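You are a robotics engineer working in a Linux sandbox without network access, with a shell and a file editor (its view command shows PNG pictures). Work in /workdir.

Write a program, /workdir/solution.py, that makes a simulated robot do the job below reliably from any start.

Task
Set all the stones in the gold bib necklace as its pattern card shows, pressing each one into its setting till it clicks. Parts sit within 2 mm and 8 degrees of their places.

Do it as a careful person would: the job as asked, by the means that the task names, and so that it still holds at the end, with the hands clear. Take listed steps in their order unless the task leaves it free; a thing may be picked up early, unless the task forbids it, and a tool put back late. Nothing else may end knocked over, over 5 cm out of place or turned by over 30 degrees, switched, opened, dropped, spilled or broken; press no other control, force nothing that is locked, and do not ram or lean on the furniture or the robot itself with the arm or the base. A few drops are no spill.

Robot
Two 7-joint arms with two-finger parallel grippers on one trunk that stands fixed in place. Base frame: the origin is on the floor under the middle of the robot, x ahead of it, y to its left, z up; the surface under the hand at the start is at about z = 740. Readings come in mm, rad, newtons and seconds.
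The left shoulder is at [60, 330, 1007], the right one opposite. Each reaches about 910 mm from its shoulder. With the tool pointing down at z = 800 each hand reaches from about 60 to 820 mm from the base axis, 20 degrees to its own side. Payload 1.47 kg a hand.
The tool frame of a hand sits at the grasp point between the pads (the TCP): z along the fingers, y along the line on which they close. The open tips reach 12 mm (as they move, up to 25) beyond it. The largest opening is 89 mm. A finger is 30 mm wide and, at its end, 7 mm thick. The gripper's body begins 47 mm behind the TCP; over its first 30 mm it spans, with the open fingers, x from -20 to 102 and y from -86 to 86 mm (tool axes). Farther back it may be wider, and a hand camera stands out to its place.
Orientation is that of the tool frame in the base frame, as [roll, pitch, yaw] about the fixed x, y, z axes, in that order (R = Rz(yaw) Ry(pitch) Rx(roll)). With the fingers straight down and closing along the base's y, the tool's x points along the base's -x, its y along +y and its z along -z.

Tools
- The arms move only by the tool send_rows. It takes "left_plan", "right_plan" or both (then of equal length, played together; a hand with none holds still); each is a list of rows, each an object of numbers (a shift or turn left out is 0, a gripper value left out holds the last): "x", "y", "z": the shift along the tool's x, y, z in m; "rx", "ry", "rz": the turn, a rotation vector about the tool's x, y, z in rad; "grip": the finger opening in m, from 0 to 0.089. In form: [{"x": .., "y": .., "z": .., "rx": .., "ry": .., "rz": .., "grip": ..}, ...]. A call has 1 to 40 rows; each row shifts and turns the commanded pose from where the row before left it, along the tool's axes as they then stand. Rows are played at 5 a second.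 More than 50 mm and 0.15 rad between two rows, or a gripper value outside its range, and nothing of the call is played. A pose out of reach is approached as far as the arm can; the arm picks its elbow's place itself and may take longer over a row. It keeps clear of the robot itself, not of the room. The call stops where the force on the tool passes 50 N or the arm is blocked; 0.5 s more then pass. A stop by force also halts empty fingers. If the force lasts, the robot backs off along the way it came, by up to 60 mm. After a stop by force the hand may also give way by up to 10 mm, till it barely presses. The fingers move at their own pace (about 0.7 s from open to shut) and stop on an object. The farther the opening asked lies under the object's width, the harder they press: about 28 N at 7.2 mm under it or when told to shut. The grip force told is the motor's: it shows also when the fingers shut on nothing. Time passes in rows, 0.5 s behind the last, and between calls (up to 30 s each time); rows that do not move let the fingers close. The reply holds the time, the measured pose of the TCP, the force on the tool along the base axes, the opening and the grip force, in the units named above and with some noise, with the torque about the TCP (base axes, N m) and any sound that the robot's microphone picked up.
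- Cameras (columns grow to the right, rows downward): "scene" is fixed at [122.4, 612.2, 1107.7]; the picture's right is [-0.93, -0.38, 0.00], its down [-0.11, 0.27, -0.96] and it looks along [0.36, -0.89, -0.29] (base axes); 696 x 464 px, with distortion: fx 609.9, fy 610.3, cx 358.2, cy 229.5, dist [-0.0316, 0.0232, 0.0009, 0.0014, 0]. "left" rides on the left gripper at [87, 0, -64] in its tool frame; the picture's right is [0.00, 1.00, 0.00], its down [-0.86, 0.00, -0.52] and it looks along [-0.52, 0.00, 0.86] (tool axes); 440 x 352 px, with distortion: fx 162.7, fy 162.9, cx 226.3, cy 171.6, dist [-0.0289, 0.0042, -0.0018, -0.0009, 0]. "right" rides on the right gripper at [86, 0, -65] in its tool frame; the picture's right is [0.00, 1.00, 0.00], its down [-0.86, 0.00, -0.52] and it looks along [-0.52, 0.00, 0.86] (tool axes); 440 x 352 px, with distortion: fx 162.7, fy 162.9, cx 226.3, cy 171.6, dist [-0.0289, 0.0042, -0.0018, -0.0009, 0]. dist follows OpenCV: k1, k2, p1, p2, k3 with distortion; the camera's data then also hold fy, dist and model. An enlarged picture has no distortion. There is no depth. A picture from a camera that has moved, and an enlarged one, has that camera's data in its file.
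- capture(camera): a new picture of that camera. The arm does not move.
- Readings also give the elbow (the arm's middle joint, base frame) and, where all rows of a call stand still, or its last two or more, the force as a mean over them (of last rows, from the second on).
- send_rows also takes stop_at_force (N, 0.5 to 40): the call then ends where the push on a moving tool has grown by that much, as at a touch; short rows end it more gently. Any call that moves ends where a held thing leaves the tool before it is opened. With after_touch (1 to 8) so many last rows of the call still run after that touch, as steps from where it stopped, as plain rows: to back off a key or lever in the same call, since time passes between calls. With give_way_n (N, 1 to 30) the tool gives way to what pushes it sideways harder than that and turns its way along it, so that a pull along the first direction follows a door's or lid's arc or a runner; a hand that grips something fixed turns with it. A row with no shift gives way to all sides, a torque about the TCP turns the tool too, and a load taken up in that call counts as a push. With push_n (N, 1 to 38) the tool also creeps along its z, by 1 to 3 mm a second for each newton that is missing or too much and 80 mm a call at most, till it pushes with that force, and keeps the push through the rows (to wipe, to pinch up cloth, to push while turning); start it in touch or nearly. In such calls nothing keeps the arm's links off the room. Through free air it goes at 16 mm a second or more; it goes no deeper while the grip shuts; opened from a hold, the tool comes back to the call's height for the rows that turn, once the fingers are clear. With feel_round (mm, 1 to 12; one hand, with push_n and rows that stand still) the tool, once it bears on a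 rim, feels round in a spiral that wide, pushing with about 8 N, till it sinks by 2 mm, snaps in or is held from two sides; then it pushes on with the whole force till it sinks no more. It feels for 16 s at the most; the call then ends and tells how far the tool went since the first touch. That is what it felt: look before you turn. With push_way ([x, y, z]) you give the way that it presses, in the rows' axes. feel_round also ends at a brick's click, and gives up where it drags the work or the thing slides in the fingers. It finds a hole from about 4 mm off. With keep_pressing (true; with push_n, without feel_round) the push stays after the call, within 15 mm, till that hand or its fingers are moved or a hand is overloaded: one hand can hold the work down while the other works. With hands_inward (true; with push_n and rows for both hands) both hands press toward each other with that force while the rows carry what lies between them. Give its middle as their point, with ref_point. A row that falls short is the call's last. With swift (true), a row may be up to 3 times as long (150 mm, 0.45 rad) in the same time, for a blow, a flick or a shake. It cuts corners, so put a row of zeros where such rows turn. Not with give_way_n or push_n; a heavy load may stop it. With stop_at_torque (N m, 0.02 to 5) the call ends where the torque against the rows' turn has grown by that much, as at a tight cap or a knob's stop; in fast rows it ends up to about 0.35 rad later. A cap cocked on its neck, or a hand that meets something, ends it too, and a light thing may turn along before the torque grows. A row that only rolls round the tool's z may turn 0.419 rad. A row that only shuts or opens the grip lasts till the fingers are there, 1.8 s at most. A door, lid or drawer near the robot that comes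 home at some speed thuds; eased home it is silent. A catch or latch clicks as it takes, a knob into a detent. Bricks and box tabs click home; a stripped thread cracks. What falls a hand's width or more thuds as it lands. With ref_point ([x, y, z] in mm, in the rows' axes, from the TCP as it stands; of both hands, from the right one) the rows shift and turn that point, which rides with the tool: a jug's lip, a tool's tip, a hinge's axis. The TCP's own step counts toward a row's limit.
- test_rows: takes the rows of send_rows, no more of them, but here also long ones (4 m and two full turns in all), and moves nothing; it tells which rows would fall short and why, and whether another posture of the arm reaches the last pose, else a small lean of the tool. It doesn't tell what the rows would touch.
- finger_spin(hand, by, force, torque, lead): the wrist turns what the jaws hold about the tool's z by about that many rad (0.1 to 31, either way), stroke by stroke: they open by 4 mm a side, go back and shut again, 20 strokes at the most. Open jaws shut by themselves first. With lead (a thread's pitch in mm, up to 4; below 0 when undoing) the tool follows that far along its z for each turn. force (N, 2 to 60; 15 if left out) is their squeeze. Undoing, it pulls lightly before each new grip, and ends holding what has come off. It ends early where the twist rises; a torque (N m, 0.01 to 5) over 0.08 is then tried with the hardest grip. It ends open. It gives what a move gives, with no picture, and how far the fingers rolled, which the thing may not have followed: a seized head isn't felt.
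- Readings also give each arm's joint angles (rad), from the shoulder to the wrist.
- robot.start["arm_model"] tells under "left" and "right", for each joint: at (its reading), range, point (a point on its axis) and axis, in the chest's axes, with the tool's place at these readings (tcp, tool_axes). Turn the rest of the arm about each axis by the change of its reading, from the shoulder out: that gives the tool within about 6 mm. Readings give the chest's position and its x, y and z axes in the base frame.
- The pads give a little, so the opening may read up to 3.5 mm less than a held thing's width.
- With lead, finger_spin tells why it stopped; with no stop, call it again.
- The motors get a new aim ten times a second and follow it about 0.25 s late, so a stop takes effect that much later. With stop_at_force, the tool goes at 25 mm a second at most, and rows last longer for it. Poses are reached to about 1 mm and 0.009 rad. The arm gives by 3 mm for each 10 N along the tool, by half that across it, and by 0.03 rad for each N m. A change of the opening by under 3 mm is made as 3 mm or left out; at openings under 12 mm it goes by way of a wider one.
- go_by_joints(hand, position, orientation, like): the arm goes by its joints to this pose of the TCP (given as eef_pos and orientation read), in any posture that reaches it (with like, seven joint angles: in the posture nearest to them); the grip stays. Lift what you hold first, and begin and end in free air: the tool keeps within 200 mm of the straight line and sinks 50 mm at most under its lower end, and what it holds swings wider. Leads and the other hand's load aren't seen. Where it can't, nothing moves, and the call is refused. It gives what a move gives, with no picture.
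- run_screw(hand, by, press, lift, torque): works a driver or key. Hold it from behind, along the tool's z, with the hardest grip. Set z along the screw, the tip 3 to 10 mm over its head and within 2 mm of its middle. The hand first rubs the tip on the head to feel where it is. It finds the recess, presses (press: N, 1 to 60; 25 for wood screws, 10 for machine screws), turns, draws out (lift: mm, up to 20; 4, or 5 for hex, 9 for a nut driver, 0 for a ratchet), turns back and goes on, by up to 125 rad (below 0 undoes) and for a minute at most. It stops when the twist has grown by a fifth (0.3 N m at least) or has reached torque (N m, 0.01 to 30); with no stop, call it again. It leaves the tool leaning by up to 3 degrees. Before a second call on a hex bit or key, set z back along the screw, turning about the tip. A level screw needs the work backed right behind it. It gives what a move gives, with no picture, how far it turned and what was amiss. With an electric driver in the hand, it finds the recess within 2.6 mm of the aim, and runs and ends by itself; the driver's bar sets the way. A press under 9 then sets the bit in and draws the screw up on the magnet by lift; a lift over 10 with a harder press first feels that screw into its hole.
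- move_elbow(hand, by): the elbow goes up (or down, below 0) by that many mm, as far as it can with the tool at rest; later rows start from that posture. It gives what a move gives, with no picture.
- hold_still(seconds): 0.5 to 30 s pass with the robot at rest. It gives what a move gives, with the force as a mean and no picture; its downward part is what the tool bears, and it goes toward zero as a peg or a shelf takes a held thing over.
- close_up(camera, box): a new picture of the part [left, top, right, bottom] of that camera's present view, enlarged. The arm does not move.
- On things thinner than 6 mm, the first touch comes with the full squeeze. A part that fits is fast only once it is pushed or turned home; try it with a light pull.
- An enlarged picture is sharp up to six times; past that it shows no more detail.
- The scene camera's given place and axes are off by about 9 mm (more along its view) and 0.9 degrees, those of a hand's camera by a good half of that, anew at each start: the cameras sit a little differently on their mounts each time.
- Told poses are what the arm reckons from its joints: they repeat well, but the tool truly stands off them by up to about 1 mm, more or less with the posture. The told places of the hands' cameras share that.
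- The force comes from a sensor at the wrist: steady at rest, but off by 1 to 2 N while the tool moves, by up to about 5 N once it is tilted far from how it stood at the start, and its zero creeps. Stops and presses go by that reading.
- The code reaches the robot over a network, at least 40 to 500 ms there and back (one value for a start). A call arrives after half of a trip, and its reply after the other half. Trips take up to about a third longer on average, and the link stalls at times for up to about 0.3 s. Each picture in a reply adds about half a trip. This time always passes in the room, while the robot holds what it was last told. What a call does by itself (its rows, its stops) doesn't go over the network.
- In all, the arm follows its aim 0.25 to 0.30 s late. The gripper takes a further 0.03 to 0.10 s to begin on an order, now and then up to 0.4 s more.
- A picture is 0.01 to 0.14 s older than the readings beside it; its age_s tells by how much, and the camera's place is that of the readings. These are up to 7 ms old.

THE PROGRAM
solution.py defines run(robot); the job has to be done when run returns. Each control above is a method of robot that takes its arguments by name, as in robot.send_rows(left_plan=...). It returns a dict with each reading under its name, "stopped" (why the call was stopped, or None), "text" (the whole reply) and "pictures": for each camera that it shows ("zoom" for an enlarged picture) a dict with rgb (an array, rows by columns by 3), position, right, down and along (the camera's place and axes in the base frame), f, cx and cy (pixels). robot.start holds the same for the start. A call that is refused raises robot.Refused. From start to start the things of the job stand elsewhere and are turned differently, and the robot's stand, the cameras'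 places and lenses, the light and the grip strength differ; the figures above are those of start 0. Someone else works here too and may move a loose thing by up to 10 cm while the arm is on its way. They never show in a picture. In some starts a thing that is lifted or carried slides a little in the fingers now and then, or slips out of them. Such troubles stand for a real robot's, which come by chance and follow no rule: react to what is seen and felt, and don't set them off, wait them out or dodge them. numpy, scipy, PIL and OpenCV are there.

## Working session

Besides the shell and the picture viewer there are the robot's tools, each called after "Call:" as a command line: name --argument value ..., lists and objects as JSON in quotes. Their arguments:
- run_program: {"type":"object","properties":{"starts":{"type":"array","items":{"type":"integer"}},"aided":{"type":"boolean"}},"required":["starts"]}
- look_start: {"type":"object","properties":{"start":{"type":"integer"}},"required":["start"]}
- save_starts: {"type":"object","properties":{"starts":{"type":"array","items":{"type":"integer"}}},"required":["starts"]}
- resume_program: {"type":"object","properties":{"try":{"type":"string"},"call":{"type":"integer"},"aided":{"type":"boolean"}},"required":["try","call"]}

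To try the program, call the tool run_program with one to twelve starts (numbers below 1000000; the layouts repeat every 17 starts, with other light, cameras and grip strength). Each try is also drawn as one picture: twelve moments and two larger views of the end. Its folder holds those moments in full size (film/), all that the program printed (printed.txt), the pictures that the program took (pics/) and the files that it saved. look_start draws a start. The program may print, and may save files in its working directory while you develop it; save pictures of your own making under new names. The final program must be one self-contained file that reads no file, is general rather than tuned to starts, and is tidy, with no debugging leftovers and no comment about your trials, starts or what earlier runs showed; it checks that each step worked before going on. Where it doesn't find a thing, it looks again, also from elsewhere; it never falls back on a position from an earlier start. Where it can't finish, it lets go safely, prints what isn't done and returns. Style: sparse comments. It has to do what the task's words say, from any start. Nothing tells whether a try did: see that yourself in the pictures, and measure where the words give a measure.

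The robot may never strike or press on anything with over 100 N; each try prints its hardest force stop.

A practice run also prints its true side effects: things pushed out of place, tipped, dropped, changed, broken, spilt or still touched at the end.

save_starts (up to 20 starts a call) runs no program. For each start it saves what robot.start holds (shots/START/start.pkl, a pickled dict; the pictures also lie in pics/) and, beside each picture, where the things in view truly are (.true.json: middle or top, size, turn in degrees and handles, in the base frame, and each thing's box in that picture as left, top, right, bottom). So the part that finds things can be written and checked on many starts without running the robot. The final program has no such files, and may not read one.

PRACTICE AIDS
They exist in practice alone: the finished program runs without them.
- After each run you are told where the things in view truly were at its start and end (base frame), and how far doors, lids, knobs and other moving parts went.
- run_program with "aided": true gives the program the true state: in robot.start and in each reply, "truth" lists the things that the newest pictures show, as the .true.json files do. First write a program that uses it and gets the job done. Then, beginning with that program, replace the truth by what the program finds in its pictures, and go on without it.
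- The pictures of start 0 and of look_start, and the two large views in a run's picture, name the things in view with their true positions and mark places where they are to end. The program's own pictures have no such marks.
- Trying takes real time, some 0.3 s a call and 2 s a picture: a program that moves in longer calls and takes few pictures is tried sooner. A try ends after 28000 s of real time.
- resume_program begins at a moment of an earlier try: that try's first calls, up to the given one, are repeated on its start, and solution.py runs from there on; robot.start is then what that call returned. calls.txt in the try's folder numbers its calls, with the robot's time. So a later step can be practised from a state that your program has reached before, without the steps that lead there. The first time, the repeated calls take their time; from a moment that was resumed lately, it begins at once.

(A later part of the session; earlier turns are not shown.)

```bash
cd /workdir; cat dev/src/d_view.py dev/src/e_bib.py dev/src/f_card.py dev/src/g_stones.py
```

```text
# ---------------------------------------------------------------- the hand camera

class View:
    """A picture with its camera. `mount` is the camera's shift and turn against its told place."""

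    def __init__(self, picture, told, mount):
        self.rgb, self.told = picture.get('rgb'), told
        self.focus = np.array([picture['f'], picture.get('fy', picture['f'])])
        self.centre = np.array([picture['cx'], picture['cy']])
        self.dist = picture.get('dist')
        self.remount(mount)

    def remount(self, mount):
        self.pose = self.told @ Pose(mount[:3], rotation(mount[3:]))

    def project(self, points):
        seen = (points - self.pose.pos) @ self.pose.rot
        flat = seen[..., :2] / np.maximum(seen[..., 2:], 1.)
        if self.dist is not None:
            k1, k2, p1, p2, _ = self.dist
            x, y = flat[..., 0], flat[..., 1]
            r = np.minimum(x * x + y * y, 9.)
            gain = 1 + r * (k1 + r * k2)
            flat = np.stack([x * gain + 2 * p1 * x * y + p2 * (r + 2 * x * x),
                             y * gain + 2 * p2 * x * y + p1 * (r + 2 * y * y)], -1)
        return self.centre + self.focus * flat

    def ground(self, pixels, z):
        """Where the rays of an enlarged picture meet the height z."""
        rays = at_height((pixels - self.centre) / self.focus, 1.) @ self.pose.rot.T
        return self.pose.pos + rays * (z - self.pose.pos[2]) / np.minimum(rays[..., 2:], -1e-3)

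    def shows(self, pixels):
        return ((pixels > 2) & (pixels < np.array(self.rgb.shape[1::-1]) - 3)).all(-1)

    def mask(self, *bodies):
        """The pixels that these convex bodies cover."""
        mask = np.zeros(self.rgb.shape[:2], np.uint8)
        for corners in bodies:
            pixels = np.clip(self.project(corners), -9999, 9999).round().astype(np.int32)
            cv2.fillConvexPoly(mask, cv2.convexHull(pixels), 1)
        return mask


def sample(image, pixels):
    """Bilinear values at a line or grid of pixels."""
    grid = np.atleast_2d(pixels).astype(np.float32).reshape(len(pixels), -1, 2)
    values = cv2.remap(image, grid, None, cv2.INTER_LINEAR)
    return values.reshape(pixels.shape[:-1] + image.shape[2:])


def box(x, y, z):
    return np.array([(a, b, c) for a in x for b in y for c in z], float)


def told_pose(picture):
    axes = np.array([picture['right'], picture['down'], picture['along']], float).T
    return Pose(np.array(picture['position'], float), Rotation.from_matrix(axes).as_matrix())


class Eye:
    def __init__(self, robot, arm):
        self.robot, self.arm = robot, arm
        self.lens = robot.start['pictures']['right']
        self.on_tool = Pose(CAMERA_AT, arm.rot.T @ told_pose(self.lens).rot)
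        self.mount = np.zeros(6)
        self.offset = np.zeros(3)

    def look(self, points=None):
        """A picture, enlarged to frame the points if there are any."""
        tool = Pose(self.arm.pos, self.arm.rot)
        if points is None:
            picture = self.robot.capture(camera='right')['pictures']['right']
        else:
            pixels = View(self.lens, tool @ self.on_tool, self.mount).project(points)
            size = np.array(self.lens['rgb'].shape[1::-1])
            low, high = np.clip([pixels.min(0), pixels.max(0)], 0, size)
            half = size / 2 * np.clip(((high - low) / size).max(), 0.17, 0.9)
            middle = np.clip((low + high) / 2, half, size - half)
            frame = np.r_[middle - half, middle + half].round().astype(int).tolist()
            picture = self.robot.close_up(camera='right', box=frame)['pictures']['zoom']
        told = told_pose(picture)
        told.pos += self.arm.offset - self.offset
        view = View(picture, told, self.mount)
        view.tool, view.reading = told @ self.on_tool.inverse(), tool.pos
        view.free = 1 - view.mask(*(view.tool(part) for part in finger_shapes(self.arm.width)))
        return view

    def register(self, views):
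        """Makes the camera's told places agree with the readings of the tool."""
        axes = np.vstack([np.c_[view.tool.rot, np.eye(3)] for view in views])
        gaps = np.concatenate([view.tool.pos - view.reading for view in views])
        own, common = np.linalg.lstsq(axes, gaps, rcond=0.02)[0].reshape(2, 3)
        self.on_tool.pos = self.on_tool.pos + own
        self.offset = self.offset + common
        for view in views:
            view.told.pos -= common


def finger_shapes(opening):
    """Bodies that hold the fingers and their links, in the tool's frame, with a little to spare."""
    inner, shapes = opening / 2 - 1, []
    for side in (1, -1):
        shapes.append(box((-16, 16), side * np.array([inner, inner + 9]), (-25, TIP + 1)))
        shapes.append(box((-16, 16), side * np.array([inner, inner + 17]), (-25, 13)))
        shapes.append(np.vstack([box((-16, 16), side * np.array([inner, inner + 20]), [-12]),
                                 box((-8, 8), side * np.array([0, 56 + opening / 3]), [-45])]))
    return shapes + [box((-25, 25), (-55, 55), (-60, -45))]


# ---------------------------------------------------------------- finding the bib

def edge_samples(corners, keep_off):
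    points, normals = [], []
    for a, b in zip(corners[:-1], corners[1:]):
        way = unit(b - a)
        steps = np.arange(keep_off, np.linalg.norm(b - a) - keep_off, 1.)
        points.append(a + steps[:, None] * way)
        normals.append(np.tile([way[1], -way[0]], (len(steps), 1)))
    return at_height(np.vstack(points), 0.), at_height(np.vstack(normals), 0.)


EDGE_POINTS, EDGE_NORMALS = (np.vstack(part) for part in zip(edge_samples(BIB_EDGE[1:-1], 2.),
                                                             edge_samples(NECK_EDGE[1:-1], 0.3)))
EDGE_GLOW = 0.28  # pixels by which a bright edge seems to stand out


def spot_bib(view, cell=3.):
    """Matches the bright bib on its dark board anywhere in a picture. Gives the match and the pose."""
    corner = view.pose.pos[:2] - 150 * cell
    grid = at_height(corner + cell * np.moveaxis(np.mgrid[:300, :300], 0, -1), PLATE_LEVEL)
    pixels = view.project(grid)
    plan = np.sqrt(sample(view.rgb, pixels)[..., 0].astype(np.float32))
    plan[sample(view.free, pixels) == 0] = plan.mean()
    plan += np.indices(plan.shape).sum(0) % 2 * 0.5
    best = (-1., None)
    for yaw in np.arange(-180, 180, 4) * DEG:
        outline = (at_height(BIB_OUTLINE, 0.) - BIB_MIDDLE) @ spin(yaw).T / cell + 45
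        shape = np.zeros((91, 91), np.uint8)
        cv2.fillPoly(shape, [(16 * outline[:, 1::-1]).round().astype(np.int32)], 1, shift=4)
        near = cv2.dilate(shape, cv2.getStructuringElement(cv2.MORPH_ELLIPSE, (13, 13)))
        match = cv2.matchTemplate(plan, shape.astype(np.float32), cv2.TM_CCOEFF_NORMED, mask=near.astype(np.float32))
        row, column = np.unravel_index(match.argmax(), match.shape)
        if match.max() > best[0]:
            best = (match.max(), Pose(grid[row + 45, column + 45] - spin(yaw) @ BIB_MIDDLE, spin(yaw)))
    return best


def find_bib_edge(view, bib, reach):
    """Pixels of the bib's edge where it faces away from the camera, with the index of their model points."""
    points, normals = bib(EDGE_POINTS), EDGE_NORMALS @ bib.rot.T
    pixels = view.project(points)
    along = unit(view.project(points + np.cross(UP, normals)) - pixels)
    outward = view.project(points + normals) - pixels
    outward -= along * (outward * along).sum(1, keepdims=True)
    limit = np.clip(reach * np.linalg.norm(outward, axis=1), 2., 25.)
    steps = np.arange(-29, 29.1, 0.25)
    lines = pixels[:, None] + steps[:, None] * unit(outward)[:, None]
    red = sample(cv2.GaussianBlur(view.rgb[..., 0].astype(np.float32), (0, 0), 0.5), lines)
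    inside, outside = red[:, :-24], red[:, 24:]
    drop = (red[:, 8:-16] - red[:, 16:-8]) / (inside + outside + 40)
    drop[np.abs(steps[12:-12]) > limit[:, None]] = 0
    rows, peak = np.arange(len(points)), drop.argmax(1)
    inside, outside = inside[rows, peak], outside[rows, peak]
    window = red[rows[:, None], peak[:, None] + np.arange(25)]
    share = np.clip((window - outside[:, None]) / np.maximum(inside - outside, 1)[:, None], 0, 1)
    found = pixels + (steps[peak] + 0.25 * (share.sum(1) - 0.5))[:, None] * unit(outward)
    good = (((points - view.pose.pos) * normals).sum(1) > 0) & (inside > 1.35 * outside + 12)
    good &= view.shows(lines[rows, peak]) & view.shows(lines[rows, peak + 24])
    good &= sample(cv2.erode(view.free, np.ones((7, 7), np.uint8)), found) > 0
    return rows[good], found[good]


def edge_misses(view, bib, index, pixels):
    points = bib(EDGE_POINTS[index])
    seen = view.project(points)
    along = unit(view.project(points + 0.1 * np.cross(UP, EDGE_NORMALS[index] @ bib.rot.T)) - seen)
    return ((pixels - seen) * along[:, ::-1] * [-1, 1]).sum(1) - EDGE_GLOW


def fit_bib(views, bib, mount, reaches, calibrate=False):
    """Fits the bib's place, and with `calibrate` the camera's mount, to the bib's edge in the views.

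    Gives both, and the number of edge points that agree in the poorest view.
    """
    def apply(values):
        for view in views:
            view.remount(mount + values[3:9] * [1, 1, 1, 0.01, 0.01, 0.01])
        return [standing(*(bib.pos + np.r_[values[:2], 0] + sway), bib.yaw + values[2] / 100)
                for sway in values[9:].reshape(-1, 3)]

    def misses(values):
        return [edge_misses(view, pose, *edge) for view, pose, edge in zip(views, apply(values), edges)]

    def cost(values):
        miss = np.concatenate(misses(values)) / (reach / 2)
        priors = np.r_[0.1, 0.1, 0.1, np.repeat([0.1, 0.5] if calibrate else [1e3, 1e3], 3),
                       np.full(3 * len(views), 3. if reach < 2 else 100.)]
        return np.r_[np.sign(miss) * np.sqrt(np.log1p(miss ** 2)) * reach / 2, priors * values]

    values = np.zeros(9 + 3 * len(views))
    for reach in reaches:
        edges = [find_bib_edge(view, pose, reach) for view, pose in zip(views, apply(values))]
        values = optimize.least_squares(cost, values, max_nfev=15).x
    agreeing = min((np.abs(miss) < 0.7).sum() for miss in misses(values))
    fitted = standing(*(bib.pos + np.r_[values[:2], 0]), bib.yaw + values[2] / 100)
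    return fitted, mount + values[3:9] * [1, 1, 1, 0.01, 0.01, 0.01], agreeing

# ---------------------------------------------------------------- reading the card

def tint(rgb, white):
    """A colour without its brightness and without the cast of the light."""
    rgb = (np.asarray(rgb, float) + 4) / white
    return rgb / rgb.max(-1, keepdims=True)


def whitening(mask):
    """The affine map that takes a round unit blob to the mask's mean and spread."""
    points = np.argwhere(mask)[:, ::-1]
    values, axes = np.linalg.eigh(np.cov(points.T))
    return np.vstack([np.c_[axes * np.sqrt(values) @ axes.T, points.mean(0)], [0, 0, 1]])


def read_card(rgb):
    """Finds the drawn bib in an upright picture.

    Gives the paper's colour, the tint at each seat and two pixels of the card's lower edge, or None.
    """
    def drawn(points):
        return np.array([120., 20.]) - np.asarray(points, float)[:, 1::-1]

    shape = np.zeros((220, 240), np.float32)
    cv2.fillPoly(shape, [drawn(BIB_OUTLINE).round().astype(np.int32)], 1)
    pierced = shape.copy()
    for (cut, *_), seat in zip(LAYOUT, SEATS):
        cv2.fillPoly(pierced, [drawn(cut.outline + seat[:2]).round().astype(np.int32)], 0)
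    brightest = np.percentile(rgb[:len(rgb) // 2], 92, (0, 1))
    red, green, blue = np.moveaxis((cv2.GaussianBlur(rgb, (0, 0), 0.8) + 1.) / (brightest + 1), 2, 0)
    best, best_warp = 0.88, None
    for limit in np.arange(0.56, 0.95, 0.06):
        yellow = (blue < limit * green) & (green > 0.84 * red) & (green < 1.08 * red)
        labels, _ = ndimage.label(ndimage.binary_fill_holes(ndimage.binary_closing(yellow, iterations=4)))
        for label in np.flatnonzero(np.bincount(labels.ravel())[1:] > 1500) + 1:
            blob = labels == label
            warp = (whitening(blob) @ np.linalg.inv(whitening(shape))).astype(np.float32)
            try:
                for model, seen, blur in ((shape, blob, 31), (pierced, yellow, 31), (pierced, yellow, 9)):
                    match, warp = cv2.findTransformECC(model, seen.astype(np.float32), warp, cv2.MOTION_HOMOGRAPHY,
                                                       (3, 40, 1e-5), None, blur)
            except cv2.error:
                continue
            ends = cv2.perspectiveTransform(drawn(BIB_EDGE)[None], warp)[0]
            if match > best and (ends > -3).all() and (ends < np.array(rgb.shape[1::-1]) + 3).all():
                best, best_warp = match, warp
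    if best_warp is None:
        return None
    flat = cv2.warpPerspective(rgb, best_warp, shape.shape[::-1], flags=cv2.INTER_LINEAR | cv2.WARP_INVERSE_MAP)
    spots = drawn(np.vstack([[-35, 0, 0], SEATS])).round().astype(int)
    paper, *colours = (np.median(flat[y - 3:y + 4, x - 3:x + 4], (0, 1)) for x, y in spots)
    if (paper < 0.5 * brightest).any():
        return None
    foot = cv2.perspectiveTransform(drawn([(-182, 90), (-182, -90)])[None], best_warp)[0]
    return paper / paper.max(), tint(colours, paper), foot


# ---------------------------------------------------------------- seeing stones

class Edges:
    """The edges in a picture, to which a stone's facets can be fitted."""

    def __init__(self, view):
        self.view = view
        image = cv2.GaussianBlur(np.log(view.rgb.astype(np.float32) + 12), (0, 0), 0.9)
        dx, dy = (cv2.Sobel(image, cv2.CV_32F, *order) / 8 for order in ((1, 0), (0, 1)))
        size = np.sqrt((dx * dx + dy * dy).sum(2)) + 1e-6
        strength = size / (size + 0.03) * size / cv2.dilate(size, np.ones((5, 5), np.uint8)) * view.free
        self.field = np.dstack([(dy * dy - dx * dx).sum(2), -2 * (dx * dy).sum(2)]) * (strength / size ** 2)[..., None]

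    def blurred(self, sigma):
        return cv2.GaussianBlur(self.field, (0, 0), sigma)

    def scale(self, pos):
        return self.view.focus[0] / max((pos - self.view.pose.pos) @ self.view.pose.rot[:, 2], 30.)

    def wire(self, solid, pose):
        """The visible points of a solid's edges, their doubled directions in the picture and their length."""
        sight = unit(pose.inverse()(self.view.pose.pos) - solid.points)
        facing = (solid.faces * sight[:, None]).sum(2)
        seen = facing.max(1) > 0.02
        points = solid.points[seen]
        pixels = self.view.project(pose(points))
        run = (self.view.project(pose(points + 0.1 * solid.tangents[seen])) - pixels) @ [1, 1j]
        weight = np.abs(run) * np.where(facing[seen].min(1) < 0.02, 2., 1.)
        weight *= 0.3 + 0.7 * sample(self.view.free, pixels)
        way = (run / (np.abs(run) + 1e-9)) ** 2 * weight / weight.sum()
        return points, np.c_[way.real, way.imag], weight.sum()

    def score(self, solid, pose):
        points, way, _ = self.wire(solid, pose)
        return (sample(self.field, self.view.project(pose(points))) * way).sum()

    def evidence(self, solid, score, pose):
        """Unlike the score, which is a mean, this doesn't favour a pose for showing few edges."""
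        return (score - 0.1) * self.wire(solid, pose)[2]

    def slide(self, solid, poses, reach):
        """Slides each pose about on its own height. Gives them where they match best, the best first."""
        shrink = min(1., 2. / self.scale(poses[0].pos))
        field = cv2.resize(self.blurred(0.9 / shrink), None, fx=shrink, fy=shrink, interpolation=cv2.INTER_AREA)
        span = int(reach * self.scale(poses[0].pos) * shrink) + 1
        pad = span + 60
        field = np.pad(field, ((pad, pad), (pad, pad), (0, 0)))
        found = []
        for pose in poses:
            points, way, length = self.wire(solid, pose)
            cells = ((self.view.project(pose(points)) + 0.5) * shrink + pad).astype(int)[:, ::-1]
            low, high = cells.min(0), cells.max(0) + 1
            if (low < span).any() or (high + span > field.shape[:2]).any():
                continue
            shape = np.zeros((*(high - low), 2), np.float32)
            np.add.at(shape, tuple((cells - low).T), way)
            match = cv2.matchTemplate(field[low[0] - span:high[0] + span, low[1] - span:high[1] + span],
                                      shape, cv2.TM_CCORR)
            shift = (np.array(cv2.minMaxLoc(match)[3]) - span) / shrink
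            middle = pose(STONE_MIDDLE)
            moved = self.view.ground(self.view.project(middle) + shift, middle[2])
            found.append(((match.max() - 0.05) * length, Pose(pose.pos + moved - middle, pose.rot)))
        return [pose for _, pose in sorted(found, key=lambda item: -item[0])]

    def refine(self, solid, pose, free):
        """Fits the pose in x, y, r (yaw), d (distance from the camera) and a, b (tilt). Gives score and pose."""
        moves = dict(zip('xyzabr', np.diag([1, 1, 1, 0.1, 0.1, 0.1])))
        moves['d'] = np.r_[4 * unit(pose(STONE_MIDDLE) - self.view.pose.pos), 0, 0, 0]
        basis = np.array([moves[name] for name in free])
        for blur in (0.35, 0.12):
            field = self.blurred(max(0.6, blur * self.scale(pose.pos)))
            points, way, _ = self.wire(solid, pose)

            def moved(values):
                change = values @ basis
                rot = rotation(change[3:]) @ pose.rot
                return Pose(pose(STONE_MIDDLE) + change[:3] - rot @ STONE_MIDDLE, rot)

            def misfit(values):
                return -(sample(field, self.view.project(moved(values)(points))) * way).sum()

            simplex = np.vstack([np.zeros(len(free)), 1.5 * blur * np.eye(len(free))])
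            pose = moved(optimize.minimize(misfit, simplex[0], method='Nelder-Mead', options=dict(
                initial_simplex=simplex, xatol=0.1 * blur, fatol=1e-3, maxfev=400)).x)
        return self.score(solid, pose), pose

    def find(self, solid, poses, reach, free='xyr', tries=3):
        """The best fit that any of the poses leads to, with its score."""
        fits = [self.refine(solid, pose, free) for pose in self.slide(solid, poses, reach)[:tries]]
        return max(fits, key=lambda fit: self.evidence(solid, *fit), default=(0., poses[0]))

    def find_stone(self, cut, feet, reach, sure):
        """A stone is taken to stand upright if it scores over `sure`, or unless it fits clearly better otherwise."""
        best = max((self.find(cut, cut.upright(foot), reach) for foot in feet), key=lambda fit: fit[0])
        if best[0] < sure:
            bar = 1.15 * self.evidence(cut, *best)
            for poses in (poses for foot in feet for poses in [cut.upright(foot)] + cut.tumbled(foot)):
                score, pose = self.find(cut, poses, reach, 'xyrab', tries=2)
                evidence = self.evidence(cut, score, pose)
                if evidence > bar and pose.tilt > 3 * DEG and score > (0.4 if pose.tilt > 45 * DEG else 0.3):
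                    best, bar = (score, pose), evidence
        return best


def blobs(view, z):
    """Pixels of stone-sized patches that differ from what lies all round them."""
    scale = view.focus[0] / (view.pose.pos[2] - z)
    image = np.log(cv2.GaussianBlur(view.rgb.astype(np.float32), (0, 0), 2.2 * scale) + 12)
    contrasts = []
    for angle in np.arange(12) * np.pi / 6:
        shift = np.c_[np.eye(2), 18 * scale * level(angle)[:2]]
        beside = cv2.warpAffine(image, shift, image.shape[1::-1], borderMode=cv2.BORDER_REPLICATE)
        brighter = (image - beside).mean(2)
        contrasts.append(np.linalg.norm(image - beside - brighter[..., None], axis=2) + 0.8 * np.maximum(brighter, 0))
    contrast = cv2.GaussianBlur(np.sort(contrasts, 0)[1], (0, 0), 2.5 * scale) * view.free
    peaks = (contrast == ndimage.maximum_filter(contrast, int(24 * scale))) & (contrast > 0.11)
    return np.argwhere(peaks)[:, ::-1].astype(float)


def colour_of(view, cut, pose):
    inside = view.mask(pose(0.8 * cut.corners + UP)) & view.free
    pixels = view.rgb[inside > 0].astype(float)
    if not len(pixels):
        return np.ones(3)
    return np.median(pixels / (pixels.sum(1, keepdims=True) + 1), 0) * np.median(pixels.sum(1))
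```

```bash
cd /workdir; cat dev/src/h_plan.py; cat dev/ed.py dev/final.py dev/build.sh
```

```text
# ---------------------------------------------------------------- choosing grasps

CRUISE = TABLE + 73
CARD_WIDTH = 420.
LEANS = np.array([0, -10, 10, -15, 15, -20, 20, -25, 25, -30]) * DEG
SHIFTS = (0, -5, 5, -9, 9, -11.5, 11.5)
USUAL_OFFSET = 8.  # a leaning hand takes a stone toward the fingers' lower corner


@dataclass(eq=False)
class Stone:
    cut: Cut
    pose: Pose
    colour: np.ndarray
    score: float
    checked: bool = False

    @property
    def foot(self):
        return self.cut.foot(self.pose)

    @property
    def upright(self):
        return self.pose.tilt < 3 * DEG

    @property
    def tumbled(self):
        return self.pose.tilt > 45 * DEG

    @property
    def upside_down(self):
        return self.pose.tilt > 150 * DEG

    @property
    def on_side(self):
        return self.tumbled and not self.upside_down

    @property
    def on_board(self):
        return self.foot[2] > BOARD_TOP - 5

    def holds(self):
        """Bearings of the lines on which the jaws can close on it, each with how much it is disliked."""
        if self.on_side:
            axis = bearing(self.pose.rot[:, 2])
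            return [(axis + np.pi / 2, 0.), (axis, 6.)]
        return [(bearing(self.pose.rot @ level(hold)), 4. * (rank >= self.cut.sure))
                for rank, hold in enumerate(self.cut.holds)]

    def span(self, line):
        """Its width along a line, and the greatest height at which both jaws still meet it."""
        corners = self.pose(self.cut.corners)
        across = corners @ level(line)
        top = min(corners[side > side.max() - 1.4, 2].max() for side in (across, -across)) - 1
        return np.ptp(across), max(top, self.foot[2] + 7) if self.tumbled else top


@dataclass
class Grasp:
    aim: np.ndarray
    width: float
    opening: float
    slack: float  # how much higher than aimed the jaws would still hold
    roll: float  # by leaning this much more, the hand turns the stone's crown upward
    final: bool  # the stone can go to its seat without being put down
    lift: float = 0.  # how far the aim was raised to clear what lies round the stone

    def above(self):
        return np.r_[self.aim[:2], max(CRUISE, self.aim[2] + 15), self.aim[3:]]

    def lift_over(self, points):
        """How much higher the hand must stay for the closing fingers to pass over the points."""
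        lean = self.aim[4]
        x, y, z = tool_at(self.aim).inverse()(points).T
        x, depth = x * np.copysign(1, lean), TIP + 0.7 - z
        lift = np.minimum(depth / np.cos(lean), (16 + x) / (np.sin(abs(lean)) + 1e-6))
        return lift[(x < 16) & (np.abs(y) < self.opening / 2 + 8.5 + depth / 5)].max(initial=0.)


def hand_corners(opening):
    knuckle = 56 + 0.34 * opening
    return np.vstack([box((-16, 16), (-knuckle, knuckle), [-48]), box((-38, 38), (-52, 52), (-60, -150)),
                      box([-57], (-30, 30), (-78, -122)), box((75, 111), (-21, 21), (-60, -100)),
                      at_height(ellipse(53, 53, 8), -170.)])


def spare_reach(aim):
    """Below 0 where the arm would be folded tight or, which weighs more, stretched straight."""
    tool = tool_at(aim)
    wrist, along = tool(-247 * UP) - SHOULDER, tool.rot[:, 2]
    stretch = np.linalg.norm(wrist - 76 * unit(wrist - along * (wrist @ along)))
    return min(6 * (641 - stretch), stretch - 165)


class Room:
    """Where the hand may be: over the ground that the stones lie on, short of the card and within reach."""

    def __init__(self, board, card):
        self.board, self.card = board, card
        self.right, self.left = board.pos[1] - 190, board.pos[1] + 190

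    def include(self, stones):
        sides = sorted(stone.foot[1] for stone in stones)
        self.right = min([self.right] + [side - 40 for side in sides[1:]])
        self.left = max([self.left] + [side + 40 for side in sides[:-1]])

    def off_board(self, points):
        """How far points lie beside the board; below 0 over it."""
        local = self.board.inverse()(points)[..., :2]
        return np.maximum(BOARD[0] - local, local - BOARD[1]).max(-1)

    def off_card(self, points):
        """How far points lie before the card, which leans back, or beside it."""
        x, y, z = self.card.inverse()(points).T
        return np.maximum(0.55 * z - x, np.abs(y) - CARD_WIDTH / 2)

    def spare(self, aim, opening):
        tool = tool_at(aim)
        corners = tool(hand_corners(opening))
        _, y, z = corners.T
        return min(min(y.min(), tool(-205 * UP)[1] - 110) - min(self.right, aim[1] - 25),
                   max(self.left, aim[1] + 25) - y[z < TABLE + 140].max(initial=-np.inf),
                   self.off_card(corners).min() - 15, 2 * (z.min() - TABLE - 40), spare_reach(aim))

    def round_board(self, away, z):
        """Points all round the board at a distance and a height."""
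        (a, b), (c, d) = BOARD + [[-away], [away]]
        return at_height(self.board(edge_samples(np.array([(a, b), (c, b), (c, d), (a, d), (a, b)]), 0.)[0]), z)


def finger_gap(pos, heading, opening, points):
    """The gap between the fingertips round `pos` and the nearest of the points."""
    local = np.abs((points - pos) @ spin(heading))
    return np.maximum(local[:, 0] - 16, local[:, 1] - opening / 2 - 7.5).min(initial=np.inf)


def points_of(placed):
    return np.vstack([np.zeros((0, 3))] + [pose(solid.points) for solid, pose in placed])


def righting(stone, heading, lean, shift):
    """How far the hand can roll a stone toward upright, and how far from the fingers' middle it takes it.

    A stone to be rolled is taken near the middle, so that it comes down together with the fingers.
    """
    if stone.on_board and stone.upside_down and lean == LEANS.min() and not shift:
        return 88 * DEG, np.clip(stone.span(heading)[0] / 2 - 12.5, -1.5, 1.5)
    if stone.on_board and stone.on_side and lean <= 0 and stone.pose.rot[:, 2] @ level(heading) > 0.4:
        return 50 * DEG, 4.
    return 0., USUAL_OFFSET


def grasps(stone, board):
    """Each way to hold a stone with the fingertips just clear of the ground, and how much it is disliked.

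    Beside the stone's own lines, those of the board are offered: they may be the only ones with room.
    """
    foot, holds = stone.foot, stone.holds()
    leans = [0.] if stone.upright and abs(foot[2] - BOARD_TOP) < 1 else LEANS
    for rank, (line, cost) in enumerate(holds + [(board.yaw, 15.), (board.yaw + np.pi / 2, 15.)]):
        width, top = stone.span(line)
        opening = width + (5 if foot[2] > PLATE_LEVEL - 1 else 8)
        for heading, lean, shift in product(wrap(line + np.array([1, -1]) * np.pi / 2), leans, SHIFTS):
            roll, offset = (0., USUAL_OFFSET) if cost else righting(stone, heading, lean, shift)
            along, flips = shift - np.sign(lean) * offset, roll > 60 * DEG
            if abs(heading) >= HEADING_LIMIT or abs(along) >= 14:
                continue
            gap = 0.5 if flips else 1.3 if lean else 3.
            z = foot[2] + gap + (15 + along * np.sign(lean)) * np.sin(abs(lean))
            aim = np.r_[at_height(foot, z) - attitude(heading, lean) @ [along, 0, TIP], heading, lean]
            final = rank < len(holds) and stone.upright and not lean and not shift
            onto_round_end = flips and stone.cut is TEARDROP and stone.pose.rot[:, 0] @ level(heading) > 0
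            yield (Grasp(aim, width, opening, top - z, roll, final),
                   cost + 0.8 * abs(shift) + 6 * (abs(along) > 10) + 12 * onto_round_end)


def choose_grasp(stone, obstacles, room, now, seat, neighbours, failed):
    """The best grasp for a stone. Those like the aims in `failed` are avoided."""
    def nearby(points):
        return points[np.linalg.norm(points - stone.foot, axis=1) < 50]

    obstacles = nearby(np.vstack([obstacles, room.round_board(0, BOARD_TOP)]))
    behind = room.off_board(stone.pose(stone.cut.corners)).max()
    rim = nearby(room.round_board(behind + 2, TRAY_RIM))  # beside the board, a tray may stand close behind the stone
    rim_cost = 5 * (stone.foot[2] < TABLE + 2 and behind < 75)
    options = []
    for grasp, cost in grasps(stone, room.board):
        heading, lean = grasp.aim[3:]
        grasp.lift = grasp.lift_over(obstacles)
        grasp.aim, grasp.slack = raised(grasp.aim, grasp.lift), grasp.slack - grasp.lift
        cost += 4 * grasp.lift + 50 * max(0, 1.3 - grasp.slack) + rim_cost * grasp.lift_over(rim)
        cost += 25 * abs(lean + grasp.roll / 2) - 50 * bool(grasp.roll) + abs(heading - now[3])
        cost += 2 * max(0, -room.spare(grasp.aim, grasp.opening))
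        cost += sum(np.interp(np.linalg.norm(aim - grasp.aim), (0, 6, 40), (35, 12, 0)) * np.cos(heading - aim[3]) ** 4
                    for aim in failed)
        heading += wrap(seat.yaw - stone.pose.yaw, stone.cut.period)
        detour = 100 + 10 * abs(heading) if stone.upright and abs(stone.foot[2] - BOARD_TOP) < 1 else 6
        if grasp.final:
            direct = 3 * abs(heading) + 6 * max(0, 2.5 - finger_gap(seat.pos, heading, grasp.width + 4, neighbours))
            grasp.final = not grasp.lift and abs(heading) < HEADING_LIMIT and direct < detour
        options.append((cost + (direct if grasp.final else detour), grasp))
    return min(options, key=lambda option: option[0])[1]
def sub(p,a,b,n=1):
    s=open(p).read(); assert s.count(a)==n,(p,a,s.count(a)); open(p,'w').write(s.replace(a,b))
def between(p,a,b,new):
    s=open(p).read(); i=s.index(a); j=s.index(b,i) if b else len(s); open(p,'w').write(s[:i]+new+s[j:])
A,B,C,D,E,F,G,H,I=['/workdir/dev/src/'+n for n in 'a_base.py b_model.py c_arm.py d_view.py e_bib.py f_card.py g_stones.py h_plan.py i_job.py'.split()]
"""Builds the final solution.py: the sources without the notes."""
import ast,glob,re
src='\n\n\n'.join(open(f).read().strip('\n') for f in sorted(glob.glob('/workdir/dev/src/*.py')))+'\n'
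drop=set()
for n in ast.walk(ast.parse(src)):
    if (isinstance(n,ast.Expr) and isinstance(n.value,ast.Call) and getattr(n.value.func,'id','')=='note') or (isinstance(n,ast.Assign) and getattr(n.targets[0],'id','')=='note'):
        drop|=set(range(n.lineno,n.end_lineno+1))
out=''.join(l for i,l in enumerate(src.splitlines(True),1) if i not in drop)
ast.parse(out); assert not re.search(r'\bnote\b',out)
open('/workdir/solution.py','w').write(out)
names=re.findall(r'[A-Za-z_]\w*',out)
print(len(out.splitlines()),'lines; longest',max(map(len,out.splitlines())))
defs=set(re.findall(r'^\s*(?:def|class) (\w+)',out,re.M))|set(re.findall(r'\b([A-Z][A-Z_]+)\b',out))|set(re.findall(r'self\.(\w+)',out))
print('used once:',[d for d in defs if names.count(d)<2])
#!/bin/bash
cd /workdir; cat dev/src/*.py $1 dev/logwrap.py > solution.py; python3 -c "import ast;ast.parse(open('solution.py').read())"; python3 -m pyflakes solution.py 2>/dev/null
```

```bash
cd /workdir; cat dev/src/i_job.py
```

```text
# ---------------------------------------------------------------- the job

RELAY_SPOTS = np.array([(-30., 0.), (22., 0.), (-5., 28.), (-5., -28.)])
SURVEY_STATIONS = ((-130, 0, 257), (-50, 90, 210), (-190, -70, 230))
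SURVEY_TILES = [(u, v) for u, vs in ((-215, (-235, 255)), (-25, (-235, 255, 10)), (-215, [10]), (165, (-235, 255)))
                for v in vs]
note = lambda *a, **k: None


class Job:
    def __init__(self, robot):
        self.robot = robot
        self.arm = Arm(robot)
        self.eye = Eye(robot, self.arm)
        self.bib = self.room = self.white = self.tints = None
        self.bib_touched = False
        self.todo = list(range(len(LAYOUT)))
        self.loose = {}
        self.shunned, self.failed = [], []

    def setting(self, index):
        return self.bib @ Pose(SEATS[index], np.eye(3))

    def seat(self, index):
        """Where a stone rests in its setting before it is pressed home."""
        return self.bib @ Pose(SEATS[index] + RESTING * UP, np.eye(3))

    def done(self):
        return [index for index in range(len(LAYOUT)) if index not in self.todo]

    def near_seat(self, pos, seats):
        return any(apart(pos, self.seat(index).pos) < 10 for index in seats)

    def grounds_under(self, pos):
        """The heights that a stone at this place may lie on, the likeliest first."""
        if cv2.pointPolygonTest(BIB_OUTLINE.astype(np.float32), tuple(self.bib.inverse()(pos)[:2]), False) > 0:
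            return [PLATE_LEVEL + RESTING * self.near_seat(pos, self.todo), PLATE_LEVEL + 4.5]
        away = self.room.off_board(pos)
        return [BOARD_TOP] if away < 0 else [TABLE] if away < 30 else [TRAY_FLOOR, TABLE]

    def lifted(self):
        now = self.arm.aim
        return raised(now, max(0, CRUISE - now[2]))

    def travel(self, aim, grip=None):
        """Goes to an aim above the work. Larger turns are made upright and over the bib."""
        now, way = self.arm.aim, [self.lifted()]
        if abs(aim[3] - now[3]) > 0.3:
            local = np.clip(self.bib.inverse()(now[:3]), [-130, -60, 0], [-15, 60, 200])
            hub = at_height(self.bib(local), max(CRUISE, min(now[2], aim[2])))
            way += [np.r_[hub, now[3], 0], np.r_[hub, aim[3], 0]]
        return self.arm.go(*way, aim, grip=grip)

    def over_bib(self, u, v, height, lean=0.):
        return np.r_[self.bib([u, v, height]), self.bib.yaw, lean]

    # -- getting to know the bench

    def park_left(self):
        start = self.robot.start
        axes = Rotation.from_euler('xyz', start['left_orientation']).as_matrix()
        shift = (np.array([330., 310., 1120.]) - start['left_eef_pos']) @ axes / 1000
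        count = int(np.linalg.norm(shift) / 0.035) + 1
        self.robot.send_rows(left_plan=[dict(zip('xyz', (shift / count).tolist()))] * count)

    def find_bib(self):
        for pos in ((440, -200, 1050), (580, -200, 1050), (440, -80, 1050), (480, -310, 1050)):
            self.arm.go(np.r_[pos, 0.85 * self.arm.aim[3], 0], np.r_[pos, 0, 0], np.r_[pos, 0, 30 * DEG], grip=88)
            view = self.eye.look()
            match, bib = spot_bib(view)
            note('bib', match, bib.pos)
            if match > 0.75:
                self.bib = bib
                self.gauge_height()
                if self.calibrate(view):
                    return
        raise Trouble('the necklace was not found')

    def gauge_height(self):
        """The hand stands a little off its readings. A touch on the board tells by how much in height."""
        arm, aim = self.arm, self.over_bib(-25, 0, TIP - PLATE)
        arm.go(raised(aim, 50), grip=24)
        if arm.move(raised(aim, 6), step=5., feel=5.):
            arm.touch(raised(aim, -8))
        note('gauge', aim[2] - arm.pos[2], arm.force)
        if abs(aim[2] - arm.pos[2]) < 3.5:
            arm.correct_height(aim[2] - arm.pos[2])
        arm.move(self.lifted())

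    def look_at_bib(self, margin):
        return self.eye.look(self.bib(at_height(BIB_EDGE + margin * unit(BIB_EDGE - BIB_MIDDLE[:2]), 0.)))

    def calibrate(self, first_view):
        """Views of the bib from three sides give both its place and how the camera sits on the hand."""
        views = []
        for heading, height in ((0, 155), (0, 85), (-90, 85), (-90, 155), (90, 155), (90, 85)):
            heading = self.bib.yaw + heading * DEG
            pos = self.bib(BIB_MIDDLE + height * UP) - 45 * level(heading)
            self.arm.go(np.r_[pos, self.arm.aim[3], 0], np.r_[pos, heading, 0], grip=0)
            views.append(self.look_at_bib(20))
        self.eye.register(views + [first_view])
        bib, mount, agreeing = fit_bib(views, self.bib, self.eye.mount, (14, 8, 4, 2, 1, 1), calibrate=True)
        note('calibrated', bib.pos, bib.yaw, mount, agreeing, self.eye.offset, self.eye.on_tool.pos)
        if agreeing > 120:
            self.bib, self.eye.mount = bib, mount
        return agreeing > 120

    def track_bib(self):
        """The bib has some play between its pins. If it is farther off than that, it is sought anew."""
        for height in (None, 200, 290):
            if height:
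                self.travel(self.over_bib(-130, 0, height, 31 * DEG))
                self.bib = spot_bib(self.eye.look())[1]
            self.travel(self.over_bib(-130, 0, 120), grip=0)
            bib, _, agreeing = fit_bib([self.look_at_bib(20)], self.bib, self.eye.mount, (12, 6, 3, 1.5, 1))
            note('track', bib(BIB_MIDDLE) - self.bib(BIB_MIDDLE), bib.yaw - self.bib.yaw, agreeing)
            if agreeing > 150:
                self.bib, self.bib_touched = bib, False
                return
        raise Trouble('the necklace was lost from sight')

    def read_pattern(self):
        for u, v in ((15, 0), (-30, 70), (-30, -70), (-80, 0)):
            self.travel(self.over_bib(u, v, 357, 45 * DEG), grip=88)
            view = self.eye.look()
            pattern = read_card(view.rgb)
            if pattern:
                self.white, self.tints, foot = pattern
                left, right = view.ground(foot, TABLE)
                self.room = Room(self.bib, Pose((left + right) / 2, spin(bearing(left - right) - np.pi / 2)))
                note('card', self.room.card.pos - self.bib.pos, self.room.card.yaw / DEG)
                return
        raise Trouble('the pattern card could not be read')

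    # -- finding the stones

    def misfit(self, colour, index):
        """How badly a colour suits a seat, the more so if the card shows it on another stone of that cut."""
        gaps = np.linalg.norm(self.tints - colour, axis=1)
        return 3 * gaps[index] - 2 * min(gap for gap, (cut, *_) in zip(gaps, LAYOUT) if cut is LAYOUT[index][0])

    def stone(self, view, cut, score, pose):
        return Stone(cut, pose, tint(colour_of(view, cut, pose), self.white), score)

    def look_closely(self, cut, feet, reach):
        """Beside the board a stone can only have fallen, so there it is tried in every pose."""
        view = self.eye.look(feet[0] + box((-12 - reach, 12 + reach), (-12 - reach, 12 + reach), (0, 12)))
        sure = 0.62 if 0 < self.room.off_board(feet[0]) < 42 or self.failed else 0.42
        stone = self.stone(view, cut, *Edges(view).find_stone(cut, feet, reach, sure))
        note('close', cut.name, stone.score, stone.foot, stone.foot - feet[0], stone.pose.tilt / DEG,
             view=view, cut=cut, pose=stone.pose)
        return stone

    def may_lie_at(self, pos):
        """Rules out the set stones, those drawn on the card and what is far from the work."""
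        u, v, _ = self.bib.inverse()(pos)
        return (abs(v) < 320 and -340 < u < 200 and self.room.off_card(pos) > 10
                and not self.near_seat(pos, self.done()))

    def doubts(self, stone):
        """Counts the times a stone was sought at this one's place in vain. An empty setting can look like one."""
        return sum(apart(stone.foot, spot) < 10 for spot in self.shunned) + 3 * self.near_seat(stone.foot, self.todo)

    def stones_in(self, view, seats):
        edges, found = Edges(view), []
        smooth = cv2.blur(view.rgb, (7, 7))
        for pixel in blobs(view, TABLE + 12):
            z = self.grounds_under(view.ground(pixel, PLATE_LEVEL + 5))[0]
            foot = view.ground(pixel, z + 7) - 7 * UP
            colour = tint(smooth[int(pixel[1]), int(pixel[0])], self.white)
            for cut in {LAYOUT[i][0] for i in seats if self.misfit(colour, i) < 0.9 and self.may_lie_at(foot)}:
                score, pose = edges.find(cut, cut.upright(foot), 7)
                if score > 0.13 and view.shows(view.project(pose(cut.corners))).all():
                    found.append(self.stone(view, cut, score, pose))
        return found

    def allot(self, found):
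        """Gives each empty seat the likeliest of the stones found, none of them twice."""
        offers = [(stone.score - 0.3 * self.misfit(stone.colour, i) - 0.15 * self.doubts(stone), i, stone)
                  for stone in found for i in self.todo
                  if stone.cut is LAYOUT[i][0] and self.misfit(stone.colour, i) < 0.6]
        self.loose = {}
        for _, index, stone in sorted(offers, key=lambda offer: -offer[0]):
            if index not in self.loose and all(apart(stone.foot, other.foot) > 13 for other in self.loose.values()):
                self.loose[index] = stone

    def sift(self, found):
        """Allots the stones found. Doubtful ones must bear an enlarged look, the more so in an odd place."""
        while True:
            self.allot(found)
            stone = next((stone for stone in self.loose.values() if not stone.checked), None)
            if stone is None:
                return
            found.remove(stone)
            if stone.score < 0.4:
                stone = self.look_closely(stone.cut, [stone.foot], 6)
            u, v, _ = self.bib.inverse()(stone.foot)
            odd = u > 75 or abs(v) > 265 or self.doubts(stone)
            if stone.score > (0.38 if odd else 0.24) and self.may_lie_at(stone.foot):
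                stone.checked = True
                found.append(stone)

    def survey(self):
        """Looks the bench over, from more sides if need be, until each empty seat has its stone."""
        found, missing = list(self.loose.values()), [i for i in self.todo if i not in self.loose]
        for station in SURVEY_STATIONS:
            self.travel(self.over_bib(*station, 31 * DEG), grip=0)
            for count, (u, v) in enumerate(SURVEY_TILES, 1):
                view = self.eye.look(self.bib(box((u - 116, u + 116), (v - 145, v + 145), [-15])))
                found += self.stones_in(view, missing)
                if count >= 4:
                    self.sift(found)
                    trusted = [stone for stone in self.loose.values() if not self.doubts(stone)]
                    if sum(stone.score > 0.29 and stone.upright for stone in trusted) == len(self.todo):
                        break
            note('survey', count, {i: (s.foot.round().tolist(), round(float(s.score), 2)) for i, s in self.loose.items() if i in missing})
            if len(trusted) == len(self.todo):
                return

    def inspect(self, index, reach):
        """Looks at a seat's stone from close by. Tells whether it is there."""
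        foot = self.loose[index].foot
        feet = [foot] if self.in_setting(index) else [at_height(foot, z) for z in self.grounds_under(foot)]
        stone = self.look_closely(LAYOUT[index][0], feet, reach)
        note('inspect', index, stone.score, self.misfit(stone.colour, index))
        if stone.score > 0.3 and self.misfit(stone.colour, index) < 0.75 and self.may_lie_at(stone.foot):
            self.loose[index], stone.checked = stone, True
            return True
        self.shunned.append(foot)
        return False

    # -- handling a stone

    def plan(self, index):
        neighbours = points_of((LAYOUT[i][0], self.setting(i)) for i in self.done())
        obstacles = np.vstack([neighbours, self.bib(EDGE_POINTS),
                               points_of((cut.setting, self.setting(i)) for i, (cut, *_) in enumerate(LAYOUT)),
                               points_of((other.cut, other.pose) for i, other in self.loose.items() if i != index)])
        return choose_grasp(self.loose[index], obstacles, self.room, self.arm.aim, self.seat(index), neighbours,
                            self.failed)

    def approach(self, index):
        """Brings the open jaws over a seat's stone, as it lies now. Gives the grasp, or None."""
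        grasp = self.plan(index)
        for _ in range(3):
            self.travel(grasp.above(), grasp.opening)
            if not self.inspect(index, 12):
                self.failed.append(grasp.aim)
                del self.loose[index]
                return None
            grasp = self.plan(index)
            change = grasp.above() - self.arm.aim
            if grasp.roll or (np.linalg.norm(change[:3]) < 8 and np.hypot(*change[3:]) < 0.3):
                break
        if self.travel(grasp.above(), grasp.opening):
            return grasp
        self.failed.append(grasp.aim)
        return None

    def pick(self, index, grasp):
        """Takes hold of a seat's stone. Gives its pose in the hand, or None."""
        arm, stone = self.arm, self.loose[index]
        if stone.on_board or grasp.lift:
            if not arm.move(grasp.aim, step=5., feel=5.):
                arm.shift(1.5 * UP)
        else:
            if arm.move(raised(grasp.aim, 1), step=5., feel=5.):
                arm.touch(raised(grasp.aim, -9))
            note('floor', arm.pos[2] - grasp.aim[2])
            arm.shift(np.clip(grasp.aim[2] + 1 - arm.pos[2], 1., 1.5 if grasp.aim[4] else 3.) * UP)
        self.bib_touched |= stone.on_board and not grasp.final
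        high = arm.pos[2] - grasp.aim[2]
        if high < max(grasp.slack, 1.5):
            arm.grip(max(0, grasp.width - (8 if grasp.final else 14)))
            if not arm.holding:
                self.shunned.append(self.loose.pop(index).foot)
        hold = Pose(arm.pos, arm.rot).inverse() @ stone.pose
        note('picked', grasp.aim[3:] / DEG, arm.pos - grasp.aim[:3], arm.width - grasp.width, hold.pos, grasp.final, grasp.roll / DEG, arm.holding, grasp.lift, grasp.slack)
        hold.pos[1] -= hold(STONE_MIDDLE)[1]
        if arm.holding and -10 < arm.width - grasp.width < 4.5 and not arm.popped:
            grasp.final &= abs(high) < 2 and abs(arm.width - grasp.width) < 1.5
            return hold
        self.failed.append(grasp.aim)
        self.let_go(max(grasp.opening, arm.width + 4 * arm.holding))
        return None

    def let_go(self, opening):
        self.arm.grip(opening)
        self.arm.move(self.lifted())

    def set_down(self):
        """Sinks till the held stone bears on something and lets it go. Tells whether it was still held."""
        arm = self.arm
        if arm.holding:
            arm.touch(raised(arm.aim, TABLE + 10 - arm.aim[2]))
        held = arm.holding
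        note('set down', arm.pos, held)
        self.let_go(arm.width + 6)
        return held

    def carry(self, aim):
        return self.travel(raised(aim, max(12, CRUISE - aim[2]))) and self.arm.holding

    def relay(self, index, grasp, hold):
        """Stands the stone on the board inside the neck ring, where it can be taken anew."""
        arm, stone, cut = self.arm, self.loose[index], LAYOUT[index][0]
        heading, lean = grasp.aim[3:]
        if grasp.roll:
            heading, lean = 85 * DEG, lean + grasp.roll
        elif stone.tumbled:  # it is laid crosswise, since only a hand turned sideways has the room to roll it
            axis = heading if stone.upside_down else bearing(stone.pose.rot[:, 2])
            heading, lean = heading + wrap(np.pi / 2 - axis, np.pi), 0.
            heading -= np.pi * np.sign(heading) * (abs(heading) > 1.8)
        elif not lean:
            heading = np.clip(self.heading_for(cut, hold), -1.8, 1.8)
        turned = Pose(np.zeros(3), attitude(heading, lean))
        lowest = turned(np.vstack([hold(cut.corners), box((-15, 15), [0], [TIP])]))[:, 2].min()
        offset = np.r_[at_height(turned(hold(STONE_MIDDLE)), lowest), -heading, -lean]
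        others = [other.foot for i, other in self.loose.items() if i != index]
        spots = sorted(self.bib(at_height(RELAY_SPOTS + [0, 10 * (lean > 52 * DEG)], -PLATE)),
                       key=lambda spot: -min([45.] + [apart(spot, other) for other in others])
                       - min(0, spare_reach(np.r_[spot, 0, 0] - offset)))
        for spot in spots:
            aim = np.r_[spot, 0, 0] - offset
            if not self.carry(aim) or arm.move(raised(aim, 5), step=5., feel=5.):
                break
        stone.pose = standing(*spot, (turned @ hold).yaw)
        return self.set_down()

    def heading_for(self, cut, hold):
        now = Pose(self.arm.pos, self.arm.rot) @ hold
        return self.arm.aim[3] + wrap(self.bib.yaw - now.yaw, cut.period)

    def seating_aim(self, index, hold):
        heading = self.heading_for(LAYOUT[index][0], hold)
        return np.r_[self.seat(index).pos - attitude(heading) @ hold.pos, heading, 0]

    def line_up(self, index, hold):
        """Sees the held stone and its setting in one picture. Gives the aim that brings them together, or None."""
        cut, base = LAYOUT[index][0], self.setting(index)
        held = Pose(self.arm.pos, self.arm.rot) @ hold
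        view = self.eye.look(np.vstack([held(1.2 * cut.corners), base(1.25 * cut.setting.corners)]))
        expected, edges = view.tool @ hold, Edges(view)
        score, seen = edges.find(cut, [Pose(expected.pos, spin(expected.yaw + turn * DEG)) for turn in (0, -5, 5)], 4)
        freer, loose = edges.refine(cut, seen, 'xyrdab')
        note('in hand', score, (seen.pos - expected.pos) @ view.tool.rot, wrap(seen.yaw - expected.yaw) / DEG,
             freer, loose.pos[2] - seen.pos[2], loose.tilt / DEG, view=view, cut=cut, pose=seen)
        if score < 0.19 or np.linalg.norm(seen.pos - expected.pos) > 1.7 or (
                freer > score + 0.04 and (loose.tilt > 4 * DEG or abs(loose.pos[2] - seen.pos[2]) > 3)):
            return None
        view.free &= 1 - view.mask(seen(1.06 * cut.corners))
        score, setting = Edges(view).find(cut.setting, [base], 4, 'xy')
        note('setting', index, score, setting.pos - base.pos, view=view, cut=cut, pose=setting)
        if score < 0.2:
            return None
        self.bib = Pose(self.bib.pos + setting.pos - base.pos, self.bib.rot)
        return self.seating_aim(index, view.tool.inverse() @ seen)

    def land(self, aim):
        """Sinks the stone into its setting. If it bears on the rim, it is lifted and tried again."""
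        arm = self.arm
        if not arm.move(raised(aim, 9), step=6., feel=5.):
            return False
        miss = np.zeros(5)
        for allowed in (0.55, 0.55, 1.):
            if not arm.move(raised(aim - miss, 3.5), step=3., feel=5.):
                return False
            arm.touch(raised(aim - miss, -8))
            note('landed', arm.pos - aim[:3])
            if arm.pos[2] < aim[2] + allowed:
                return True
            miss[:2] = 0.6 * (arm.pos - aim[:3])[:2]
        return False

    def place(self, index, grasp, hold):
        """Puts the held stone into its setting or, failing that, down for a new grasp. False if it is lost."""
        for _ in range(2 * grasp.final):
            aim = self.seating_aim(index, hold)
            if not self.carry(aim - np.r_[15 * level(aim[3]), 0, 0]):
                break
            self.bib_touched = True
            aim = self.line_up(index, hold)
            if aim is None:
                break
            if self.land(aim) and self.arm.holding:
                self.let_go(self.arm.width + 4)
                self.loose[index].pose = self.seat(index)
                return True
        return self.arm.holding and self.relay(index, grasp, hold)

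    def in_setting(self, index):
        stone, seat = self.loose[index], self.seat(index)
        return (np.linalg.norm(stone.foot - seat.pos) < 1.7 and stone.upright
                and abs(wrap(stone.pose.yaw - seat.yaw, stone.cut.period)) < 12 * DEG)

    def press(self, index):
        """Presses the stone down with the shut fingertips till it clicks."""
        arm = self.arm
        top = np.r_[self.seat(index).pos + (STONE_HEIGHT + TIP) * UP, arm.aim[3], 0]
        arm.move(raised(top, CRUISE - top[2]), grip=0, rest=1)
        arm.clicked, self.bib_touched = False, True
        if arm.move(raised(top, 3), step=5., feel=5., rest=2):
            unloaded, sink = arm.force, 7.
            arm.pressing = True
            for _ in range(16):
                load = arm.force - unloaded
                if arm.clicked or load[2] > 43 or arm.pos[2] < top[2] - 4.5:
                    break
                if not arm.shift(np.r_[0.3 * load[:2], -sink], step=2., rest=2):
                    break
                sink = np.clip((46 - (arm.force - unloaded)[2]) / 3.5, 1., 4.)
                note('  load', arm.force - unloaded, arm.pos - top[:3], arm.aim[:3] - top[:3])
            note('pressed', index, arm.clicked)
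            arm.pressing = False
            arm.move(raised(top, 5), step=6.)
        arm.move(self.lifted())
        return arm.clicked

    def review(self):
        """A pop tells that a set stone has come loose. Each is looked for, and pressed again if it is there."""
        self.arm.popped = False
        self.track_bib()
        for index in self.done():
            cut, setting = LAYOUT[index][0], self.setting(index)
            self.travel(np.r_[at_height(setting.pos, CRUISE), self.bib.yaw, 0], grip=30)
            view = self.eye.look(setting(1.5 * cut.corners))
            score, pose = Edges(view).find(cut, [setting, self.seat(index)], 2)
            note('review', index, score, pose.pos - setting.pos, view=view, cut=cut, pose=pose)
            if score > 0.3 and apart(pose.pos, setting.pos) < 2.5:
                self.press(index)
            else:
                self.todo.append(index)

    def set_stone(self, index):
        self.shunned, self.failed = [], []
        for _ in range(10):
            if self.arm.popped:
                self.review()
            if self.bib_touched:
                self.track_bib()
            if index not in self.loose:
                self.survey()
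            if index not in self.loose:
                return
            grasp = self.approach(index)
            hold = grasp and self.pick(index, grasp)
            if not hold:
                continue
            if not self.place(index, grasp, hold):
                del self.loose[index]
            elif self.in_setting(index) and self.inspect(index, 4) and self.in_setting(index) and self.press(index):
                del self.loose[index]
                self.todo.remove(index)
                return

    def work(self):
        self.park_left()
        self.find_bib()
        self.read_pattern()
        self.survey()
        self.room.include(self.loose.values())
        self.arm.linkage.elbow_limit = min(self.arm.linkage.elbow_limit, self.room.right + 150)
        for _ in range(3):
            for index in list(self.todo):
                self.set_stone(index)
            if self.arm.popped:
                self.review()

    def withdraw(self):
        """Sets down what the hand may hold and takes it clear of the work."""
        if self.arm.holding:
            self.set_down()
        self.arm.move(self.lifted())
        if self.bib:
            self.travel(self.over_bib(-130, 0, 200, 31 * DEG))


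def run(robot):
    job = Job(robot)
    try:
        job.work()
    except Exception as trouble:  # whatever went wrong, the hand has to let go and come clear
        print('Stopped:', repr(trouble))
    job.withdraw()
    for index in job.todo:
        print(f'Not set: the {LAYOUT[index][0].name} stone at {SEATS[index][:2].round()} on the bib')
    if not job.todo:
        print('All stones are set.')
```

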